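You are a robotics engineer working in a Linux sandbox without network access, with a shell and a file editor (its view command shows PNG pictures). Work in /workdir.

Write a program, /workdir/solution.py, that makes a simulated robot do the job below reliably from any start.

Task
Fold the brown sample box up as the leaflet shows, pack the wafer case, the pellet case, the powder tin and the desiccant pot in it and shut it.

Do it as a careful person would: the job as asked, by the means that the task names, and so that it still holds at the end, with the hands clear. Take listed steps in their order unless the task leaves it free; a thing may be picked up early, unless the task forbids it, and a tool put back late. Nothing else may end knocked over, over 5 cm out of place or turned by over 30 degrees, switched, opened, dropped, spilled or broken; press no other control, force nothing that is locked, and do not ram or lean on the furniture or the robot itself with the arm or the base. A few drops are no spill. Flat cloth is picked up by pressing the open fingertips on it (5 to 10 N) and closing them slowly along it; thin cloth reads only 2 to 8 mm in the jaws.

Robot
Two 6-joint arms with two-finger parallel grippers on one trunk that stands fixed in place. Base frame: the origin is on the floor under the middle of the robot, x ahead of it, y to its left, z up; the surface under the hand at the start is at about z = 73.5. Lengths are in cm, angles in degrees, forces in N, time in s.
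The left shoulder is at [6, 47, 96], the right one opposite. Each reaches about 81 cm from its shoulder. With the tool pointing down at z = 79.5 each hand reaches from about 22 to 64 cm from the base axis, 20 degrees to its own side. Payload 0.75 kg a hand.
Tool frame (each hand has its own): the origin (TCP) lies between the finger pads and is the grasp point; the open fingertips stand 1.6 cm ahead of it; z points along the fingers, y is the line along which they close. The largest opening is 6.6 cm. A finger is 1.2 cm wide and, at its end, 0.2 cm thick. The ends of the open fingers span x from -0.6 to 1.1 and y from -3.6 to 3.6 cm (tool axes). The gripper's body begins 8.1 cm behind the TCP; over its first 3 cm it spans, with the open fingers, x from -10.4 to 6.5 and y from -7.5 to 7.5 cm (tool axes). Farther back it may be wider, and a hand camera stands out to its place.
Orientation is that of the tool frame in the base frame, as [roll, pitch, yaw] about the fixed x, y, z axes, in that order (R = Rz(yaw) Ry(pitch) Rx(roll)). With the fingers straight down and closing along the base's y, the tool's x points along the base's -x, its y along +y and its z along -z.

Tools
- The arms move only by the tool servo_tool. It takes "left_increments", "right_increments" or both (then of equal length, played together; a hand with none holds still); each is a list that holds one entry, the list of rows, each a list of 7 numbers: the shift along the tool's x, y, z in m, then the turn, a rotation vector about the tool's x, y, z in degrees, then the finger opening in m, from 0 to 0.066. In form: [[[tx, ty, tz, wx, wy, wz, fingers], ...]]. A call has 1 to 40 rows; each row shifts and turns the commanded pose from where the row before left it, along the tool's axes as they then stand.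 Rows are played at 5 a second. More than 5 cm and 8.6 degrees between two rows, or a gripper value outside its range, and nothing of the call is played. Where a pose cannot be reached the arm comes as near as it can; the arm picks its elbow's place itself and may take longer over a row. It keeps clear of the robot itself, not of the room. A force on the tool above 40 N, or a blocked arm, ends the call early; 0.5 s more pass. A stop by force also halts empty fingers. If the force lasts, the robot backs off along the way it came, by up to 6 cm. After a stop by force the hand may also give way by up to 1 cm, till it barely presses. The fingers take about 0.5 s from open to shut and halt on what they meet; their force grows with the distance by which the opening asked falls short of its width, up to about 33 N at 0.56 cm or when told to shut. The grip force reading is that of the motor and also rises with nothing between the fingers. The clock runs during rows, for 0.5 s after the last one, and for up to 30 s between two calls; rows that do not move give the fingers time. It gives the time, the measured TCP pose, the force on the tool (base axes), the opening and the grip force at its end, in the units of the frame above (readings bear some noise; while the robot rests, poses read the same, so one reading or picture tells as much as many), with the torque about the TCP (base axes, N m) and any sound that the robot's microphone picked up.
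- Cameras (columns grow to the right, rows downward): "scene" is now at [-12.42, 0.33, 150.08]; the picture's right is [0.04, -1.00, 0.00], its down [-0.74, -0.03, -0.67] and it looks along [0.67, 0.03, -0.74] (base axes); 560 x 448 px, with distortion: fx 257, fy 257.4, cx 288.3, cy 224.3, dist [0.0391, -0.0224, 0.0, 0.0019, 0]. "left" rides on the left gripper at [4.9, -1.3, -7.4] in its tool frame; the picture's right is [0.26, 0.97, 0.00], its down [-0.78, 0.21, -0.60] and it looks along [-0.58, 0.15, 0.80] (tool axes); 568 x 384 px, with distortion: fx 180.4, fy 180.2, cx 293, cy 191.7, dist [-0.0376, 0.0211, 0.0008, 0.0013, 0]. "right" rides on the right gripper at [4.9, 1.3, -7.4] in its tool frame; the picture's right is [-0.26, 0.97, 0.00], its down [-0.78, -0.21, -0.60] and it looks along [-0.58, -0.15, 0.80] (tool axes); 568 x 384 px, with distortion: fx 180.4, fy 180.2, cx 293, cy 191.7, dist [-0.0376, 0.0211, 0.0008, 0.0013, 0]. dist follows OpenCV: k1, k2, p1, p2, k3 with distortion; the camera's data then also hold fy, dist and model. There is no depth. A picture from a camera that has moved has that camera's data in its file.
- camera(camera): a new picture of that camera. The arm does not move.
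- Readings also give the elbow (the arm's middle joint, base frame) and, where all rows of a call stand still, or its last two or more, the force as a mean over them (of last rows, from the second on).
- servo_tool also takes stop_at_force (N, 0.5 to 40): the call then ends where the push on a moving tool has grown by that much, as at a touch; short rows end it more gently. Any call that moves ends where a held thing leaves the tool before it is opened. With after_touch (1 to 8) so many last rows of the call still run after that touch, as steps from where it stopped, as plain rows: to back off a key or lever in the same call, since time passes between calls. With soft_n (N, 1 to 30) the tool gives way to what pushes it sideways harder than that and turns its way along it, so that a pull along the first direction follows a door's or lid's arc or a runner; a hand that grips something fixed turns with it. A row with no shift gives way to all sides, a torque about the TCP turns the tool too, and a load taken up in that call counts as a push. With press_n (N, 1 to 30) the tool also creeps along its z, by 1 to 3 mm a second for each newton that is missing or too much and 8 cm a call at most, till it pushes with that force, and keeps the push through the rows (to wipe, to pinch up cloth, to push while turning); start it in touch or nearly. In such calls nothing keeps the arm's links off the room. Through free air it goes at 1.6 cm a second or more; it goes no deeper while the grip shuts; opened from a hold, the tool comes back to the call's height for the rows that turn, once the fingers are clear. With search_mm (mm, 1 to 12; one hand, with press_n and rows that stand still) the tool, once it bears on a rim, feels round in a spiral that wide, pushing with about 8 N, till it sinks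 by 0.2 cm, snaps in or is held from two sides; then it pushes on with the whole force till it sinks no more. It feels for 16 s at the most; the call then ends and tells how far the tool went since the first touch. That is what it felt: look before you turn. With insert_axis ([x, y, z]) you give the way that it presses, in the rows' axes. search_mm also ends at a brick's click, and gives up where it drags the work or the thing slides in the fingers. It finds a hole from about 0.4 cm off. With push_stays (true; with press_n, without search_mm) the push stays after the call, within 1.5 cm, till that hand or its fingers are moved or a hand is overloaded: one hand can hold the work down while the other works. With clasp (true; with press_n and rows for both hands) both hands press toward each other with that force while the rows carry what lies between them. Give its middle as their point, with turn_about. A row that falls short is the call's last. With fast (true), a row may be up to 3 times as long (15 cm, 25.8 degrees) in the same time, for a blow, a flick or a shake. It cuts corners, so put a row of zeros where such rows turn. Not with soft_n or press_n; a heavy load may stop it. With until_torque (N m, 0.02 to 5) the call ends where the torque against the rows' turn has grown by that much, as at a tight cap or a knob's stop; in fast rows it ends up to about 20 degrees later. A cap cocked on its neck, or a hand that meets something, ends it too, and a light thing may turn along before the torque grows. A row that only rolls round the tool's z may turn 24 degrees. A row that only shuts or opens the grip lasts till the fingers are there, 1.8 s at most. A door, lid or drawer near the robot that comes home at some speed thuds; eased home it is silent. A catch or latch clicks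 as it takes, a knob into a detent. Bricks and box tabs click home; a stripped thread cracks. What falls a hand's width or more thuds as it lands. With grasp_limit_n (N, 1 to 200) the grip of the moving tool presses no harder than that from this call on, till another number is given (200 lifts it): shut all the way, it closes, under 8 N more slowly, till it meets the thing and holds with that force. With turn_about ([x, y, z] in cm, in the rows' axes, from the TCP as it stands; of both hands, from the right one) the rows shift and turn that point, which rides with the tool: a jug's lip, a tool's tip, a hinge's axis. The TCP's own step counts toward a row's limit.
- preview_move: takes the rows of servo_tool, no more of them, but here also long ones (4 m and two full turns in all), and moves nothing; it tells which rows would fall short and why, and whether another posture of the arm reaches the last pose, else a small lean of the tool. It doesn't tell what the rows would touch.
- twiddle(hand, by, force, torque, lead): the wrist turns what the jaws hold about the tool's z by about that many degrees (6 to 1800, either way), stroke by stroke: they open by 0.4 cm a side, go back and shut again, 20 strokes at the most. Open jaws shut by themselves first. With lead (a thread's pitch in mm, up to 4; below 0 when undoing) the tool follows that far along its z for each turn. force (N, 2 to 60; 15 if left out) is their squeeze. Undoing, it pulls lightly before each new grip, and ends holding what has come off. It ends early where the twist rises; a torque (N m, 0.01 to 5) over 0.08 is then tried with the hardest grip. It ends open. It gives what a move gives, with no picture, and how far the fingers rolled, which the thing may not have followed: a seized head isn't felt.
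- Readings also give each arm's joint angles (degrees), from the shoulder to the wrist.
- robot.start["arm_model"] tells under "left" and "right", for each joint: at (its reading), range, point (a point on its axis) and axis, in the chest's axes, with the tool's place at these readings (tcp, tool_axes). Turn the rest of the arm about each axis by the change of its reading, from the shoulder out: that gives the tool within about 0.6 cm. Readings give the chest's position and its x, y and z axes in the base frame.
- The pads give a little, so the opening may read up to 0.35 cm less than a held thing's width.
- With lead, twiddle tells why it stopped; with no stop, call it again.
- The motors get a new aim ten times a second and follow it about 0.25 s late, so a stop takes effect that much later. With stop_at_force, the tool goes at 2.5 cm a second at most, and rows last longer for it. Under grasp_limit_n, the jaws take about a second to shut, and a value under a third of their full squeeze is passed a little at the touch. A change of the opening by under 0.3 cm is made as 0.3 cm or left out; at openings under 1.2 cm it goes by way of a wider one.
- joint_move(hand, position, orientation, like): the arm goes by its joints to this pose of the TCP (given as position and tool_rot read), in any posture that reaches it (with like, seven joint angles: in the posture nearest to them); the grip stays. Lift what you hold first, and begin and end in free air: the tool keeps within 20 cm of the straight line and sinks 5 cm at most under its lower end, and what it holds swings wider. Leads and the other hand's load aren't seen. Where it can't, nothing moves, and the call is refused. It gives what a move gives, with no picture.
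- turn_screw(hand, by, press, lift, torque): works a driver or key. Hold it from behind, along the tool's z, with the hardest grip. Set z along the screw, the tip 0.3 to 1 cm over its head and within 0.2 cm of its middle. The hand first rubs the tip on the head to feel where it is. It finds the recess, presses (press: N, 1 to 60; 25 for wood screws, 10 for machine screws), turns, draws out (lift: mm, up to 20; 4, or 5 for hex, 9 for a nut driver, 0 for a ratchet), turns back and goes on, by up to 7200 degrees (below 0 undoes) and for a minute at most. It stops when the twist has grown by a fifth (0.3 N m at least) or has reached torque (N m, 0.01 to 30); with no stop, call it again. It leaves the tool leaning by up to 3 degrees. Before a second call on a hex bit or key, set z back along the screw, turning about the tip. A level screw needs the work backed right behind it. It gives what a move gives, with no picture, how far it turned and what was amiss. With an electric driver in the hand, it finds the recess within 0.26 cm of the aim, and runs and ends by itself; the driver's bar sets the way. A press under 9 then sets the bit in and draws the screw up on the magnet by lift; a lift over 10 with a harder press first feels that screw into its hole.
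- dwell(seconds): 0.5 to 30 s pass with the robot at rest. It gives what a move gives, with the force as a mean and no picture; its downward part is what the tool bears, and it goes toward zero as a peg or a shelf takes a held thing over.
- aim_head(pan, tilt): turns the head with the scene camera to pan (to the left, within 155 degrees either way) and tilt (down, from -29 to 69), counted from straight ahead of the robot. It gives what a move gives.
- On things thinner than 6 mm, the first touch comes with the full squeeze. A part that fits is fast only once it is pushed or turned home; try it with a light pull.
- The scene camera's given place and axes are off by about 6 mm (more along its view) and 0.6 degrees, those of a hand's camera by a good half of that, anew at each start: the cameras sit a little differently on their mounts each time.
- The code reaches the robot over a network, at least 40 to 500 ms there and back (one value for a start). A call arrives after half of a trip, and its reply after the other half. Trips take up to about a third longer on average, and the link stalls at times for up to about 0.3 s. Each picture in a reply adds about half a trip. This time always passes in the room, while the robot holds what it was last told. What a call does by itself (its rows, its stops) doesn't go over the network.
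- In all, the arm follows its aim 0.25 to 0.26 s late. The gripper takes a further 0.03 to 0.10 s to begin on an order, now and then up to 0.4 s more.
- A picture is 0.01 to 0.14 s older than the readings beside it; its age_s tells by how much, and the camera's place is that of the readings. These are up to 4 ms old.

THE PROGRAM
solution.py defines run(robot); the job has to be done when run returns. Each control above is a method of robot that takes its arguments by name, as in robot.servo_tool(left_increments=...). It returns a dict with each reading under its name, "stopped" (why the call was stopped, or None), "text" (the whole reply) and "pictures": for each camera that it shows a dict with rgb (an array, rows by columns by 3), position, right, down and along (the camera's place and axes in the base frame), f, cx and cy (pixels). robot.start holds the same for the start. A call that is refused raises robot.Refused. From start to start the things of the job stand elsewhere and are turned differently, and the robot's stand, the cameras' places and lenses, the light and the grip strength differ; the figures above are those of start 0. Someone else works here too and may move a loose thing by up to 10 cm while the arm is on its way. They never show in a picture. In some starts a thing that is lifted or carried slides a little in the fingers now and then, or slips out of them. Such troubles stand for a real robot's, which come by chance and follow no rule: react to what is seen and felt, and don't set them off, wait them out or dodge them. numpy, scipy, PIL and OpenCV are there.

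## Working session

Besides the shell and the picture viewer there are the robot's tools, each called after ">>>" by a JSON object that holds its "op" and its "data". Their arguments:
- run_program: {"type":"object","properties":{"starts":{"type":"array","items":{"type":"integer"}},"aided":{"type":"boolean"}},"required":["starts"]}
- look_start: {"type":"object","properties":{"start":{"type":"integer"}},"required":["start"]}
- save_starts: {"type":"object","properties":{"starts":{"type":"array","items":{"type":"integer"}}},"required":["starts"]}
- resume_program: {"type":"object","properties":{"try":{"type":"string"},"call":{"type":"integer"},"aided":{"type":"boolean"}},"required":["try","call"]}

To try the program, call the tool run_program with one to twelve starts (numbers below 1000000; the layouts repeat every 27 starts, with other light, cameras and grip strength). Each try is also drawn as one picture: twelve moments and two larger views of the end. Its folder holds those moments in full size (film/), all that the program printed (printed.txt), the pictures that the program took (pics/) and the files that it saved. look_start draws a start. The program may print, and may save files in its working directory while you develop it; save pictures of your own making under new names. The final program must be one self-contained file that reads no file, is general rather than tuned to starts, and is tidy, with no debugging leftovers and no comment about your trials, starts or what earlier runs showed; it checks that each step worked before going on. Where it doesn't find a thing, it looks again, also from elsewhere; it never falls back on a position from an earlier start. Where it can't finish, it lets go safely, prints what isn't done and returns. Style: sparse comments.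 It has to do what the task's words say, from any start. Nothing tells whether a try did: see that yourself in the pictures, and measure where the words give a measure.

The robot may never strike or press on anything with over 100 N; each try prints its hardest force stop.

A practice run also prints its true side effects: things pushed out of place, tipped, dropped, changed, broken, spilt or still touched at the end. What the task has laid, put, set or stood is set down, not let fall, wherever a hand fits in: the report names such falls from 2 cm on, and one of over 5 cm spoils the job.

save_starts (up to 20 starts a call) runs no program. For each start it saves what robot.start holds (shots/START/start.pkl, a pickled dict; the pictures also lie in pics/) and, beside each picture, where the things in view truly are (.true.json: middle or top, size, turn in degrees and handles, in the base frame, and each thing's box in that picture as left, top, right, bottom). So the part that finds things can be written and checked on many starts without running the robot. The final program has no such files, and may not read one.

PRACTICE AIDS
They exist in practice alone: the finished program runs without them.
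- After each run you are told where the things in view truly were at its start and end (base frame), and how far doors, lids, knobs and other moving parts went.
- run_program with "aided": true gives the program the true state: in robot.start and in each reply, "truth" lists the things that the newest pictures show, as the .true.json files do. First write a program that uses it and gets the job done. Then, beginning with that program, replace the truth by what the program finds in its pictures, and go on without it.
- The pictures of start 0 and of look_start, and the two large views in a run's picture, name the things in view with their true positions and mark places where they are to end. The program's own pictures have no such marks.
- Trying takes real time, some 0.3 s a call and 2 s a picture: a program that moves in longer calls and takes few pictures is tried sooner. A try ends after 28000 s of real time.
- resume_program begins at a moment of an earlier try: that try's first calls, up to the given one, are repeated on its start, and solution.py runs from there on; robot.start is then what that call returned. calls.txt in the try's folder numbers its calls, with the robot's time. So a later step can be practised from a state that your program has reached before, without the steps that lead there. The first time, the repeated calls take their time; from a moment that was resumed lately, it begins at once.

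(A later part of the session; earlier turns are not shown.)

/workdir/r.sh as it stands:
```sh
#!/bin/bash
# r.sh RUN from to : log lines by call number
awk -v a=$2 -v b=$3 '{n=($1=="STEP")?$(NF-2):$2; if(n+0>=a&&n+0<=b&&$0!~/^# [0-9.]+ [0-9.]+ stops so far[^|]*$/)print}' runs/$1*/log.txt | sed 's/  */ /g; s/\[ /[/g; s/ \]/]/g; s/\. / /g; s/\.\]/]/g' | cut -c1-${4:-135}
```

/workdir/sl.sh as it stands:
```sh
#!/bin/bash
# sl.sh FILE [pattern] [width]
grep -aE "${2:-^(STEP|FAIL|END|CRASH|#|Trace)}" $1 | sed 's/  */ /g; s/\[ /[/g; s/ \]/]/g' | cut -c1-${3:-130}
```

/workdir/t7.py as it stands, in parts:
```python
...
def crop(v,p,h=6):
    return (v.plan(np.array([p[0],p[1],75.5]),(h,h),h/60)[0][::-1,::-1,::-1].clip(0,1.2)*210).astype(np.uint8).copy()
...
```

```bash
cd /workdir && cat dev2.py && cat geo.py && ls runs | tail -20
```

```text
# ---- dev helpers
import pickle,os,base64,time,traceback
np.set_printoptions(precision=2, suppress=True, linewidth=200)
STD = ('time','left_','right_','chest','head pan','left joints','right joints')
TRUTH={}; STATE=dict(n=0,t=0,local=False,J=None)
def say(*a):
    with open('log.txt','a') as f: print(*a,file=f)
def short(n): return n.replace('near ','n').replace('far ','f').replace('front ear','FE').replace('back ear','BE').replace('side','S').replace('wing','W')
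def true_angles():
    lid=STATE['J'].box.lid; out={}
    for n in CREASES:
        w=n.split(); k=' '.join(w[1:]) if len(w)>1 else n
        r='brown sample box '+((('left ','right ')[(w[0]=='far')==(lid>0)]) if len(w)>1 else '')+{'front':'front wall','top':'wall top','inner':'inner wall','back':'back wall','flap':'lid flap','wing':'lid wing'}.get(k,k)
        if r in TRUTH: out[n]=TRUTH[r]['now']
    return out
def grab(o):
    for t in o.get('truth') or []: TRUTH[t['name']]=dict(t,t=STATE['n'])
_call=Body.call
def call(self,control,**k):
    STATE['n']+=1; o=_call(self,control,**k); grab(o); STATE['t']=o['time']
    ex=' | '.join(l for l in o['text'].split('\n') if l.strip() and not l.startswith(STD+('stops so far',)))[:170]
    if ex and control!='joint_move': say('#',STATE['n'],o['time'],ex)
    for a in self.arms:
        if a.name+'_increments' in k:
            p,R=a.aimed(); b=STATE['J'].box
            say(' .',STATE['n'],'%.1f'%o['time'],a.name[0],'aim',(p-b.at(0,0))@b.axes if b else p,'err',(a.tip()-p)@(b.axes if b else np.eye(3)),'push',a.push.round(0),'F',a.force.round(0),'gap',a.opening,a.grip,'z',*['%.2f'%(a.tip(TIP+[0,y*a.opening/2,0])[2]-TABLE) for y in(-1,1)])
    if STATE['J'].box and TRUTH:
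        A=true_angles(); L=STATE.get('A',{}); ch=['%s=%.0f'%(short(n),a) for n,a in A.items() if abs(a-L.get(n,0))>2.5]
        if ch: say(' :',STATE['n'],*ch); STATE['A']={**L,**{n:a for n,a in A.items() if abs(a-L.get(n,0))>2.5}}
    return o
Body.call=call
def _take(self,*holders):
    out=[]
    for h in holders:
        STATE['n']+=1; o=self.robot.camera(camera=h.name); out.append(View(o['pictures'][h.name],h)); grab(o); b=STATE['J'].box
        if not STATE['local']:
            with open('views.pkl','ab') as f: pickle.dump(dict(name=h.name,n=STATE['n'],q=h.q,error=h.error,truth=list(TRUTH.values()),gap=getattr(h,'opening',0),box=b and (b.pose,b.lid,dict(b.angle)),doubts=STATE['J'].doubts),f)
    return out
Eyes.take=_take
_fit=Eyes.fit
def fit(self,*a,**k): STATE['share']=s=_fit(self,*a,**k); return s
Eyes.fit=fit
_follow=Eyes.follow
def follow(self,box,views,*a,**k):
    ok=_follow(self,box,views,*a,**k); t=TRUTH.get('brown sample box'); J=STATE['J']
    if t and J.box:
        A=true_angles(); d=box.pose-[*t['centre'][:2],t['yaw']]; d[2]=(d[2]+90)%180-90
        say('LOOK',STATE['n'],len(views),'%.2f'%STATE['share'],box.pose.round(1),'d',d.round(1),*['%s=%.0f/%.0f'%(short(n),box.angle[n],A[n]) for n in A if abs(box.angle[n]-A[n])>4 or any(n in s[0] for s in J.doubts)])
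    else: say('LOOK',STATE['n'],len(views),'%.2f'%STATE['share'],box.pose.round(1),*['%s=%.0f'%(short(n),box.angle[n]) for n in CREASES if any(n in s[0] for s in J.doubts)])
    return ok
Eyes.follow=follow
_find=find_thing
def find_thing(view,box,name,*a,**k):
    s,p,yaw=r=_find(view,box,name,*a,**k); t=TRUTH.get(name)
    say('FIND' if view.q is not None else ' find',STATE['n'],name[:3],'%.2f'%s,p if p is None else p[:2].round(1),*(['d',(p-t['centre']).round(1)] if t and p is not None else []))
    return r
def logged(name):
    f=getattr(Job,name)
    def g(self,*a,**k):
        say('STEP',name,*[x for x in a if isinstance(x,(str,int))],'call',STATE['n'],'t',STATE['t'])
        try: r=f(self,*a,**k)
        except Failed as e: say('FAIL',name,str(e)[:110]); raise
        if r is False: say('FAIL',name,'check')
        return r
    g.__name__=name; setattr(Job,name,g)
for n in'calibrate pinch_up make_room fold_side fold_ears lock_front fold_wing fold_lid_flap tuck_ears pack park raise_back shut_lid regroup'.split(): logged(n)
_until=Job.until
def until(self,step,*a):
    k=(step.__name__,*a)
    if STATE.get('skip') and k!=STATE['skip']: return True
    STATE['skip']=None
    if STOP and k==STOP: raise SystemExit
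    if not STATE['local']:
        with open('stages.pkl','ab') as f: pickle.dump(dict(stage=k,n=STATE['n'],arms=[vars(x) for x in self.body.arms],clicks=self.body.clicks,head=self.eyes.head.error,box=self.box and vars(self.box),
            job={x:v for x,v in vars(self).items() if x in('doubts','edge','spots','yaws','packed','mistaken')},table=getattr(self,'table',None) and self.table[1].astype(np.float16),truth=TRUTH,tilt=self.robot.start.get('head pan, tilt')),f)
    return _until(self,step,*a)
Job.until=until
def run(robot):
    STATE['local']=robot.local is True; J=STATE['J']=Job(robot); grab(robot.start)
    if STATE['local']:
        def cheated(name,state):
            f=getattr(Job,name)
            def g(self,*a):
                if name!='roll_front': f(self,*a)
                else: self.move((self.fore,[Way(self.box.at(3.5,-7.33,12),self.along(self.fore,0),3)]))
                for k,v in state.items(): robot.cheat(k,v)
                robot.plastic()
            setattr(Job,name,g)
        cheated('roll_front',{'near side':90,'far side':90,'near front ear':90,'far front ear':90,'front':90,'top':90,'inner':90})
    if RESUME:
        import zlib; st=pickle.loads(zlib.decompress(base64.b64decode(RESUME))); STATE.update(skip=st['stage'],n=st['n']); TRUTH.update(st['truth'])
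        for a,v in zip(J.body.arms,st['arms']): vars(a).update(v)
        J.body.clicks=st['clicks']; J.eyes.head.error=st['head']; vars(J).update(st['job']); b=st['box']; J.box=Box(*b['pose'],b['lid'],b['angle']); J.fore,J.aft=(J.body.right,J.body.left)[::J.box.lid]
        x,y=np.meshgrid(np.arange(-27,27.1,.5)+45,np.arange(-72,72.1,.5),indexing='ij'); J.table=(np.stack([x,y,0*x+TABLE],-1).reshape(-1,3),st['table'],J.edge)
    try: J.run()
    except SystemExit: pass
    except Exception: say('CRASH',traceback.format_exc()[-900:]); print('CRASH')
    if J.box and TRUTH: say('END',STATE['t'],*['%s=%.0f'%(short(n),a) for n,a in true_angles().items()],*['%s%s'%(n[:3],((np.array(TRUTH[n]['centre'])-J.box.at(0,0))@J.box.axes).round(1)) for n in THINGS if n in TRUTH])


# ---------------------------------------------------------------- the box

CARD = .25


def panels():
    """Each panel's parent, crease (a point and the axis that folds it up) and outline in the flat blank.

    u runs across the blank, v from the front wall towards the lid."""
    def both(half):
        return half + [(-u, v) for u, v in half[::-1]]
    out = {'base': (None, None, None, both([(8.1, -7.68), (8.1, 7.63)]))}
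    for name, parent, v, half in (('front', 'base', -7.68, [(8.22, -7.68), (8.22, -12.5)]),
                                  ('top', 'front', -12.5, [(7.91, -12.5), (7.87, -13.2)]),
                                  ('inner', 'top', -13.2, [(7.87, -13.2), (7.6, -17.8)]),
                                  ('back', 'base', 7.63, [(8.12, 7.63), (8.12, 12.4)]),
                                  ('lid', 'back', 12.4, [(7.88, 12.4), (7.88, 26.7)]),
                                  ('flap', 'lid', 26.7, [(7.25, 26.7), (6.05, 30.68)])):
        out[name] = (parent, (0, v), (np.sign(v), 0), both(half))
    for s, n in ((-1, 'near '), (1, 'far ')):
        for name, parent, point, axis, outline in (
                ('side', 'base', (8.1, 0), (0, -s), [(8.1, -7.3), (12.95, -7.3), (12.95, 7.22), (8.1, 7.22)]),
                ('front ear', n + 'side', (0, -7.35), (-1, 0),
                 [(8.5, -7.35), (8.5, -13.37), (11.8, -13.37), (12.77, -11.35), (12.77, -7.35)]),
                ('back ear', n + 'side', (0, 7.3), (1, 0),
                 [(8.5, 7.3), (12.77, 7.3), (12.77, 10.75), (11.8, 12.8), (8.5, 12.8)]),
                ('wing', 'lid', (7.75, 0), (0, -s), [(7.8, 13.0), (8.7, 13.28), (9.75, 14.13), (10.65, 15.37),
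                                                     (11.7, 17.4), (11.7, 24.5), (7.8, 26.03)])):
            out[n + name] = (parent, (s * point[0], point[1]), axis, [(s * u, v) for u, v in outline])
    return out


PANELS = panels()
CREASES = list(PANELS)[1:]


class Box:
    """Where the box is and how far its creases are folded. `lid` is 1 with the lid to the left, else -1."""

    def __init__(self, x, y, yaw, lid, angle=None):
        self.pose, self.lid = np.array([x, y, yaw], float), lid
        self.angle = dict(angle or dict.fromkeys(CREASES, 0.))

    @property
    def axes(self):
        return rz(self.pose[2]) * [1, self.lid, 1]

    def at(self, u, v, h=0.):
        return np.array([*self.pose[:2], TABLE]) + self.axes @ [u, v, h]

    def frames(self, **angles):
        """For each panel, the axes and origin that take its part of the flat blank into the room."""
        out = {'base': (self.axes, self.at(0, 0, CARD / 2))}
        for name in CREASES:
            parent, point, axis, _ = PANELS[name]
            (R, origin), fold = out[parent], turn([*axis, 0], angles.get(name, self.angle[name]))
            out[name] = R @ fold, origin + R @ (np.eye(3) - fold) @ [*point, 0]
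        return out

    def on(self, panel, points, **angles):
        """Where points (u, v, height over the card's middle) of the flat blank go with their panel."""
        R, origin = self.frames(**angles)[panel]
        return np.asarray(points, float) @ R.T + origin

    def corners(self):
        return np.vstack([np.array(PANELS[n][3]) @ R.T[:2] + origin for n, (R, origin) in self.frames().items()])

    def rim(self):
        R, origin = (np.array(a)[RIM_PANEL] for a in zip(*self.frames().values()))
        return np.einsum('nij,nj->ni', R, RIM) + origin

    def hides(self, eye, rays, panels=PANELS, **angles):
        """Which of the rays from `eye` meet one of the panels."""
        hit, frames = np.zeros(len(rays), bool), self.frames(**angles)
        for name in panels:
            R, origin = frames[name]
            corners = np.array(PANELS[name][3]) @ R.T[:2] + origin - eye
            walls = np.cross(corners, np.roll(corners, 1, 0))
            hit |= (walls * np.sign(walls @ corners.mean(0))[:, None] @ rays.T > 0).all(0)
        return hit


def lineage(name):
    """The creases that carry a panel."""
    return [] if name == 'base' else [name] + lineage(PANELS[name][0])


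def rim():
    """Points along the edges of all panels, the directions of those edges, and whose they are."""
    out = []
    for i, (_, _, _, outline) in enumerate(PANELS.values()):
        outline = np.c_[outline, np.zeros(len(outline))]
        for a, b in zip(outline, np.roll(outline, 1, 0)):
            length = np.linalg.norm(b - a)
            for s in np.linspace(.4, length - .4, int(length / .6)) if length > 1.2 else ():
                out.append((a + unit(b - a) * s, unit(b - a), outline.mean(0), i))
    return map(np.array, zip(*out))


RIM, RIM_ALONG, RIM_MIDDLE, RIM_PANEL = rim()
CARRIES = np.array([[crease in lineage(name) for crease in CREASES] for name in PANELS])
029_start10
030_start10
031_start10
032_start10
033_start10
034_start27
035_start27
035_start28
035_start42
035_start44
036_start54
036_start55
036_start58
036_start69
037_start54
037_start55
037_start58
037_start69
038_start54
038_start69
```

```bash
cd /workdir && grep -a TRIAL runs/038*/log.txt | sed 's/^runs.038_//; s/.log.txt:/ /' | cut -c1-190; ./sl.sh runs/037_start69*/log.txt '^(STEP|FAIL|END|CRASH|Trace)' 100 | grep -v pinch | head -90
```

```text
start54 TRIAL n 7 0 16 0.1 | 5.89/5 z0.04 e0.02 b0.1 | 5.89/4 z0.35 e0.33 b0.1 | 5.82/7 z0.97 e0.95 b0.1 | 5.82/7 z1.01 e0.96 b0.1
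start54 TRIAL n 12 0 16 0.1 | 6.14/10 z0.14 e0.00 b0.2 | 6.00/10 z0.52 e0.41 b0.1 | 5.98/9 z1.09 e1.07 b0.1 | 5.96/10 z1.10 e1.08 b0.1
start54 TRIAL n 7 5 16 0.1 | 5.36/4 z0.01 e0.03 b-0.8 | 5.31/7 z0.37 e0.41 b-0.8 | 5.29/6 z0.95 e0.96 b-0.8 | 5.29/6 z0.91 e0.97 b-0.8
start54 TRIAL n 12 5 16 0.1 | 4.69/2 z0.10 e0.03 b-0.9 | 4.53/6 z0.48 e0.39 b-1.0 | 4.53/6 z0.92 e0.86 b-1.0 | 4.53/6 z0.89 e0.88 b-1.0
start54 TRIAL n 18 5 16 0.1 | 4.58/3 z0.15 e0.01 b-0.8 | 4.55/3 z0.44 e0.34 b-0.9 | 4.55/3 z0.94 e0.80 b-0.9 | 4.55/2 z0.90 e0.80 b-0.9
start54 TRIAL n 12 5 16 0.02 | 5.06/9 z0.09 e0.04 b-0.6 | 4.78/10 z0.43 e0.48 b-0.8 | 4.76/10 z0.92 e0.95 b-0.8 | 4.76/9 z0.92 e0.96 b-0.8
start54 TRIAL f 7 0 16 0.1 | 5.87/5 z-0.00 e0.02 b0.0 | 5.87/4 z0.42 e0.38 b0.0 | 5.82/8 z1.04 e0.95 b0.0 | 5.80/8 z0.94 e0.96 b0.0
start54 TRIAL f 12 0 16 0.1 | 5.93/10 z0.01 e0.00 b-0.1 | 5.91/10 z0.50 e0.46 b-0.2 | 5.84/10 z1.11 e1.02 b-0.2 | 5.84/10 z1.14 e1.04 b-0.2
start54 TRIAL f 7 5 16 0.1 | 6.28/8 z0.07 e0.01 b0.0 | 6.21/6 z0.29 e0.15 b0.0 | 6.16/5 z0.92 e0.81 b0.0 | 6.16/4 z0.98 e0.81 b0.0
start54 TRIAL f 12 5 16 0.1 | 6.05/10 z0.08 e0.00 b-0.1 | 6.03/10 z0.61 e0.46 b-0.2 | 5.93/8 z1.11 e1.03 b-0.4 | 5.87/10 z1.16 e0.97 b-0.5
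start54 TRIAL f 18 5 16 0.1 | 5.91/16 z0.05 e0.00 b-0.2 | 4.60/6 z0.46 e0.14 b-1.0 | 4.35/0 z0.76 e0.03 b-1.2 | 4.35/0 z0.87 e0.03 b-1.2
start54 TRIAL f 12 5 16 0.02 | 5.84/10 z0.03 e0.03 b0.1 | 5.82/10 z0.41 e0.46 b0.1 | 5.77/9 z1.10 e1.08 b0.1 | 5.75/9 z1.04 e1.08 b0.0
start69 TRIAL n 7 0 16 0.1 | 6.04/8 z0.07 e-0.00 b0.6 | 5.93/5 z0.39 e0.36 b0.6 | 5.42/0 z0.96 e0.00 b0.6 | 4.52/0 z0.87 e0.01 b0.8
start69 TRIAL n 12 0 16 0.1 | 5.73/10 z0.08 e0.02 b0.6 | 5.69/9 z0.43 e0.32 b0.6 | 4.45/0 z0.89 e0.05 b0.8 | 4.45/0 z0.88 e0.05 b0.8
start69 TRIAL n 7 5 16 0.1 | 4.80/6 z0.11 e0.04 b-0.6 | 4.56/5 z0.36 e0.36 b-0.7 | 4.56/5 z0.89 e0.85 b-0.7 | 4.56/5 z0.85 e0.85 b-0.7
start69 TRIAL n 12 5 16 0.1 | 4.68/2 z0.07 e0.03 b-0.7 | 4.56/6 z0.34 e0.32 b-0.8 | 4.56/6 z0.83 e0.83 b-0.8 | 4.56/6 z0.84 e0.83 b-0.8
start69 TRIAL n 18 5 16 0.1 | 4.52/2 z0.10 e0.02 b-0.7 | 4.52/2 z0.43 e0.40 b-0.7 | 4.52/2 z0.96 e0.83 b-0.7 | 4.52/1 z0.96 e0.83 b-0.8
start69 TRIAL n 12 5 16 0.02 | 4.56/6 z0.05 e0.04 b-0.8 | 4.56/5 z0.39 e0.37 b-0.8 | 4.56/5 z0.83 e0.85 b-0.9 | 4.56/5 z0.87 e0.85 b-0.9
start69 TRIAL f 7 0 16 0.1 | 6.01/9 z-0.05 e0.02 b-0.4 | 5.97/8 z0.32 e0.38 b-0.4 | 5.93/7 z0.96 e1.02 b-0.4 | 5.93/7 z1.02 e1.03 b-0.4
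start69 TRIAL f 12 0 16 0.1 | 5.85/10 z-0.01 e0.00 b-0.3 | 5.81/10 z0.30 e0.36 b-0.3 | 5.77/10 z0.95 e0.99 b-0.3 | 5.77/9 z0.96 e1.01 b-0.3
start69 TRIAL f 7 5 16 0.1 | 5.97/9 z0.02 e-0.00 b-0.5 | 5.93/8 z0.32 e0.33 b-0.5 | 5.89/7 z0.93 e0.94 b-0.5 | 5.89/8 z0.89 e0.95 b-0.5
start69 TRIAL f 12 5 16 0.1 | 6.20/10 z0.11 e-0.00 b-0.5 | 6.20/10 z0.36 e0.35 b-0.5 | 6.16/9 z1.06 e1.01 b-0.6 | 6.16/10 z1.07 e1.01 b-0.6
start69 TRIAL f 18 5 16 0.1 | 5.81/16 z0.04 e0.01 b-0.3 | 4.64/7 z0.35 e0.25 b-0.8 | 4.64/7 z0.83 e0.72 b-0.8 | 4.64/7 z0.79 e0.73 b-0.9
start69 TRIAL f 12 5 16 0.02 | 6.01/9 z0.11 e0.01 b-0.3 | 5.89/10 z0.48 e0.39 b-0.4 | 5.81/10 z1.09 e1.05 b-0.4 | 5.81/10 z1.02 e1.04 b-0.5
STEP calibrate call 0 t 0
STEP make_room call 30 t 40.8
STEP park desiccant pot call 34 t 50.5
STEP fold_side -1 call 44 t 73.3
STEP fold_side 1 call 95 t 189.2
FAIL fold_side check
STEP fold_side 1 call 135 t 274.4
FAIL fold_side check
STEP fold_side 1 call 174 t 357.4
FAIL fold_side check
STEP fold_side 1 call 208 t 429.1
STEP fold_ears back call 231 t 484.2
STEP fold_ears front call 241 t 517.0
STEP lock_front call 253 t 559.2
STEP fold_wing 1 call 297 t 661.1
FAIL fold_wing check
STEP fold_wing 1 call 348 t 770.8
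FAIL fold_wing check
STEP fold_wing 1 call 387 t 854.2
FAIL fold_wing check
STEP fold_wing 1 call 428 t 941.1
FAIL fold_wing check
STEP fold_wing 1 call 467 t 1024.7
STEP fold_wing -1 call 495 t 1090.7
FAIL fold_wing check
STEP fold_wing -1 call 547 t 1201.6
FAIL fold_wing check
STEP fold_wing -1 call 580 t 1271.0
FAIL fold_wing check
STEP fold_wing -1 call 631 t 1380.4
FAIL fold_wing check
STEP fold_wing -1 call 677 t 1477.7
FAIL fold_wing check
STEP fold_wing -1 call 716 t 1560.8
FAIL fold_wing check
STEP fold_wing -1 call 750 t 1632.2
STEP fold_lid_flap call 781 t 1703.3
STEP tuck_ears call 814 t 1768.2
STEP pack wafer case call 835 t 1820.7
STEP pack pellet case call 846 t 1846.9
STEP pack powder tin call 857 t 1875.4
STEP park powder tin call 859 t 1880.3
FAIL pack check
STEP pack powder tin call 863 t 1894.1
STEP pack desiccant pot call 874 t 1916.9
STEP raise_back call 885 t 1942.3
STEP raise_back call 898 t 1985.1
STEP shut_lid call 906 t 2010.1
END 2053.8 front=89 top=92 inner=88 back=87 lid=93 flap=86 nS=90 nFE=90 nBE=89 nW=94 fS=90 fFE=90 fB
```

```bash
cd /workdir && for r in 54 55 58 69; do echo == $r; grep -aE '^ :' runs/037_start$r*/log.txt | grep -aE 'E=-' | head -8 | cut -c1-80; done; ./r.sh 037_start69 218 231 150
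```

```text
== 54
 : 164 nS=154 nFE=-50 nBE=-50
 : 165 nS=82 nFE=-35 nBE=-35
 : 236 nFE=-32
 : 300 fS=144 fFE=-20 fBE=-19
 : 301 fS=77 fFE=-9 fBE=-9
== 55
 : 99 nS=151 nFE=-41 nBE=-41
 : 100 nS=81 nFE=-31 nBE=-31
 : 107 nFE=-25
 : 119 nBE=-27
== 58
 : 84 nS=151 nFE=-39 nBE=-39
 : 85 nS=81 nFE=-33 nBE=-33
 : 92 nFE=-29
 : 147 fS=143 fFE=-17 fBE=-17
 : 148 fS=76 fFE=-6 fBE=-6
== 69
 : 89 nS=152 nFE=-43 nBE=-43
 : 90 nS=82 nFE=-35 nBE=-35
 : 160 nFE=-32
 : 225 fS=145 fFE=-22 fBE=-22
 : 226 fS=77 fFE=-11 fBE=-10
LOOK 220 3 0.95 [41.8 -6 -6.2] d [0.5 -0 -0.2] fS=12/13 fFE=0/0 fBE=1/0
  221 460.3 r aim [13.95 -4.5 7] err [-0.11 -0.1 -0.5] push [0 0 0] F [-12 -6 2] gap 6.47 0.0 z 5.27 7.74
  222 465.1 l aim [-2 5 0.35] err [-0.12 -0.05 -0.01] push [0 0 -18] F [-3 3 24] gap 0.0 25.9 z 0.34 0.34
  223 467.0 r aim [12.19 -4.5 1.97] err [0.02 0.05 -0.58] push [0 0 0] F [-12 -5 4] gap 3.98 0.0 z 0.63 2.14
  224 471.1 r aim [8.11 -4.5 3.76] err [0.17 -0.86 -0.17] push [-5 0 3] F [12 3 -2] gap 4.06 2.8 z 3.23 3.94
 : 224 fS=62
  225 474.6 r aim [2.75 -4.5 2.3] err [0.29 -0.6 0.51] push [-6 1 -13] F [7 0 18] gap 4.02 1.3 z 2.48 3.12
 : 225 fS=145 fFE=-22 fBE=-22
  226 477.5 r aim [8.25 -4.5 8.67] err [-0.51 -0.39 -0.65] push [0 0 0] F [1 0 -4] gap 3.98 0.1 z 7.67 8.39
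 : 226 fS=77 fFE=-11 fBE=-10
  227 481.0 r aim [-0.52 -12 12] err [-0.37 -0.67 -0.26] push [0 0 0] F [7 4 -2] gap 3.98 0.0 z 11.01 12.47
  228 484.2 l aim [-4.42 24 12] err [-0.24 -0.01 -0.49] push [0 0 0] F [5 -5 -3] gap 0.0 26.1 z 11.51 11.51
  228 484.2 r aim [-0.52 -12 12] err [-0.4 -0.7 -0.24] push [0 0 0] F [6 4 -3] gap 3.98 0.1 z 11.03 12.50
LOOK 231 3 0.93 [41.6 -6.4 -8] d [0.4 -0 -0] fS=79/77 fFE=-13/-11 fBE=-13/-10
STEP fold_ears back call 231 t 484.2
```

```bash
cd /workdir && ./r.sh 037_start69 885 930 150; nproc
```

```text
LOOK 885 3 0.95 [42.7 -3.9 1.4] d [0.5 -0 -0.6] nFE=83/90 nBE=84/92 fFE=83/90 fBE=84/88
STEP raise_back call 885 t 1942.3
  886 1949.8 r aim [0 -7.33 3.6] err [-0.1 -0.07 -0.67] push [-0 3 -15] F [4 1 18] gap 0.86 31.7 z 2.95 2.91
  887 1959.9 l aim [-7.66 15.56 11.41] err [-0.09 0.56 -0.4] push [0 0 2] F [-8 11 2] gap 0.27 9.3 z 11.02 11.01
 : 887 lid=13
  888 1965.9 l aim [-0 31 15] err [-0.12 0.02 -0.28] push [0 0 0] F [8 -2 -2] gap 2.96 0.0 z 15.44 13.99
 : 888 back=10
LOOK 891 3 0.94 [42.7 -3.9 1.4] d [0.5 0.1 -0.6] back=8/10 lid=7/13 nFE=83/90 nBE=84/92 fFE=84/90 fBE=84/88
  892 1976.8 l aim [-2 2.24 19.34] err [-0.11 0.19 -0.73] push [0 -1 -0] F [-7 8 -0] gap 6.55 0.2 z 20.77 16.44
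 : 892 lid=17
  893 1980.8 l aim [-2 29 10] err [-0.1 0.04 -0.38] push [0 0 0] F [6 -1 -4] gap 6.55 0.0 z 11.71 7.53
 : 893 lid=2 flap=46
  894 1982.8 r aim [-0.03 -7.3 3.6] err [-0.12 -0.11 -0.43] push [0 0 0] F [2 2 -3] gap 2.57 0.2 z 3.25 3.09
  895 1985.1 l aim [-1.98 30 12] err [-0.09 0.2 -0.37] push [0 0 0] F [-0 0 -3] gap 6.55 0.2 z 12.84 10.42
  895 1985.1 r aim [-3.02 -12 12] err [-0.1 -0.14 -0.69] push [0 0 0] F [6 4 -4] gap 2.57 0.1 z 10.85 11.78
LOOK 898 3 0.94 [42.6 -4 1.4] d [0.4 0 -0.6] back=23/10 lid=2/2 flap=57/46 nFE=83/90 nBE=84/92 fFE=84/90 fBE=84/88
STEP raise_back call 898 t 1985.1
  899 1992.7 r aim [0 -7.33 3.6] err [-0.18 -0.11 -0.67] push [-0 3 -15] F [1 -2 18] gap 0.86 33.1 z 2.96 2.91
 : 899 top=88 inner=93
  900 2001.4 l aim [-2 2.24 19.34] err [-0.14 0.23 -0.74] push [0 -1 -0] F [-7 7 -0] gap 6.55 0.2 z 20.76 16.44
 : 900 lid=13 flap=58
  901 2005.4 l aim [-2 29 10] err [-0.05 0.13 -0.25] push [0 0 0] F [5 -0 -3] gap 6.55 0.0 z 11.85 7.66
 : 901 lid=2 flap=45
  902 2007.6 r aim [0 -7.33 3.6] err [-0.05 -0.18 -0.61] push [0 0 0] F [-1 -1 -4] gap 2.57 0.0 z 3.07 2.90
  903 2010.1 l aim [-1.87 30 12] err [-0.02 0.18 -0.35] push [0 0 0] F [-0 -0 -3] gap 6.55 0.1 z 12.87 10.43
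  903 2010.1 r aim [-2.92 -12 12] err [-0.08 -0.01 -0.57] push [0 0 0] F [7 5 -2] gap 2.57 0.1 z 10.96 11.90
LOOK 906 3 0.94 [42.6 -4 1.4] d [0.4 -0 -0.6] back=26/10 lid=2/2 flap=57/45 nFE=83/90 nBE=84/92 fFE=84/90 fBE=84/88
STEP shut_lid call 906 t 2010.1
  907 2016.4 r aim [-0 -6.5 5.1] err [0.12 0.08 -0.21] push [-0 2 -16] F [1 1 20] gap 0.0 25.2 z 4.89 4.89
 : 907 inner=89
  908 2023.9 l aim [-2 0.25 12.37] err [-0.32 -0.04 -0.68] push [0 -1 -1] F [1 -2 3] gap 0.0 24.3 z 11.68 11.68
 : 908 top=92 lid=48 flap=58
  909 2027.2 r aim [1.5 -5.95 15.56] err [-0.17 0.12 -0.35] push [0 0 0] F [-6 -5 -1] gap 6.59 0.1 z 14.54 15.88
 : 909 back=90
  910 2028.5 l aim [-2 -0.66 11.01] err [-0.23 0.22 -0.9] push [0 -1 -1] F [-5 7 4] gap 0.0 24.6 z 10.11 10.11
 : 910 lid=56
  911 2030.8 r aim [1.5 -6.41 9.93] err [-0.29 0.13 -0.56] push [0 0 -2] F [1 1 3] gap 6.59 0.1 z 8.71 10.02
 : 911 lid=64
  912 2034.8 l aim [1.5 8.1 3.6] err [-0.09 0.19 -0.67] push [0 -1 0] F [-7 5 3] gap 0.0 24.3 z 2.93 2.93
  913 2037.4 l aim [1.5 8.1 3.6] err [0.02 0.28 -0.67] push [0 -2 0] F [-5 7 3] gap 0.0 24.2 z 2.93 2.93
  913 2037.4 r aim [1.5 -4.35 8.88] err [-0.21 -0.29 -1.24] push [-0 2 -3] F [8 3 -3] gap 3.31 0.5 z 6.71 8.57
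 : 913 back=87 lid=77 flap=96
  914 2040.1 r aim [1.5 -4.84 6.04] err [-0.14 0.26 -0.04] push [-0 2 -3] F [-1 -3 13] gap 3.39 0.1 z 4.81 7.21
 : 914 lid=84 flap=103 nBE=89
  915 2042.5 r aim [1.5 -5.88 6.46] err [-0.39 0 -0.83] push [0 0 -4] F [-7 -5 3] gap 4.17 0.5 z 5.64 5.61
 : 915 lid=90 flap=89
  916 2044.7 r aim [1.5 -5.59 5.04] err [-0.15 -0.08 -0.01] push [0 0 -8] F [-2 -1 20] gap 3.43 2.8 z 5.05 5.01
 : 916 lid=93 flap=86
  917 2046.8 l aim [-0 16 11] err [-0.12 0.09 -0.75] push [0 0 0] F [6 -4 -4] gap 0.0 23.9 z 10.25 10.25
  917 2046.8 r aim [-0 -10 13] err [-0.2 -0.12 -1] push [0 0 0] F [8 6 -3] gap 3.39 0.2 z 12.03 11.97
  918 2048.7 l aim [-1.88 30 12] err [-0.1 0.01 -0.44] push [0 0 0] F [7 -3 -3] gap 0.0 23.9 z 11.56 11.56
  918 2048.7 r aim [-2.93 -12 12] err [-0.1 0.01 -0.56] push [0 0 0] F [7 4 -3] gap 3.39 0.0 z 10.82 12.06
LOOK 921 3 0.96 [42.5 -4.4 0.8] d [0.4 -0 -0.2] top=88/92 inner=92/88 back=87/87 lid=92/93 nFE=83/90 nBE=84/89 fFE=84/90 fBE=84/89
  922 2053.8 l aim [-9.75 51.58 22.5] err [-0.16 0.07 -0.2] push [0 0 0] F [6 -0 -0] gap 6.59 0.0 z 22.28 22.32
  922 2053.8 r aim [-11.11 -42.41 22.5] err [0.03 0.07 0.02] push [0 0 0] F [4 -1 -1] gap 6.59 0.1 z 22.52 22.51
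2
```

```bash
cd /workdir && ls runs/037_start69*/ && ls runs/037_start69*/pics | tail -24 && grep -a '^#' runs/037_start69*/log.txt | cut -c1-200 | head -20
```

```text
calls.txt
film
film.png
log.txt
pics
printed.txt
solution.py
stages.pkl
views.pkl
927_left.json
927_left.png
928_right.json
928_right.png
929_scene.json
929_scene.png
934_left.json
934_left.png
935_right.json
935_right.png
936_scene.json
936_scene.png
942_left.json
942_left.png
943_right.json
943_right.png
944_scene.json
944_scene.png
957_left.json
957_left.png
958_right.json
958_right.png
959_scene.json
959_scene.png
# 289 641.6 heard: click, click
# 773 1691.6 stopped in row 13 (left hand): the force on the tool passed its limit at 40 N (the readings are from after the stop); the commanded pose is now the measured one
```

```bash
cd /workdir && python3 -c "
from PIL import Image
d='runs/037_start69/pics/'
ims=[Image.open(d+f) for f in ('944_scene.png','942_left.png','959_scene.png','958_right.png')]
o=Image.new('RGB',(1136,768))
for i,im in enumerate(ims):
    if i%2==0: im=im.crop((150,110,434,302)).resize((568,384),Image.LANCZOS)
    o.paste(im,((i%2)*568,(i//2)*384))
o.save('v/a.png')"; ./r.sh 037_start69 768 780 150
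```

```text
LOOK 768 3 0.96 [44.3 -17.2 0.8] d [0.4 -0.1 -0.2] nFE=83/90 nW=13/17 fFE=83/90
  769 1676.6 l aim [-12.7 23 7] err [-0.34 -0.16 -0.78] push [0 0 0] F [1 -1 3] gap 5.54 0.0 z 5.01 7.43
  770 1682.0 r aim [2.5 16.5 0.35] err [0.08 -0.14 -0.07] push [0 0 -22] F [5 5 26] gap 0.0 25.8 z 0.28 0.28
  771 1684.0 l aim [-11 23 1.93] err [-0.46 0.32 -0.87] push [0 0 0] F [-5 9 10] gap 4.02 0.1 z 0.18 1.93
  772 1687.7 l aim [-7.3 23 2.85] err [0.26 -0.52 0.09] push [4 0 2] F [2 -9 -5] gap 4.1 1.8 z 2.59 3.28
 : 772 nW=68
# 773 1691.6 stopped in row 13 (left hand): the force on the tool passed its limit at 40 N (the readings are from after the stop); the commanded pose 
  773 1691.6 l aim [-2.93 23 0.7] err [0.89 0.78 0.59] push [1 0 -16] F [-2 2 5] gap 4.06 0.7 z 0.97 1.61
 : 773 nW=172
  774 1693.9 l aim [-6.88 23.02 8.09] err [0.22 -0.07 0.23] push [0 0 0] F [-1 0 -5] gap 4.02 0.0 z 7.99 8.66
 : 774 nW=94
  775 1697.8 l aim [-3.91 30 12] err [0.04 -0.08 0.33] push [0 0 0] F [6 -4 -3] gap 4.02 0.1 z 13.09 11.56
  776 1701.1 l aim [-3.91 30 12] err [-0.02 -0.1 0.38] push [0 0 0] F [6 -4 -1] gap 4.02 0.0 z 13.14 11.61
  776 1701.1 r aim [-4.48 -12 12] err [-0.1 0.23 0.49] push [0 0 0] F [6 2 -3] gap 0.0 26.1 z 12.49 12.49
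```

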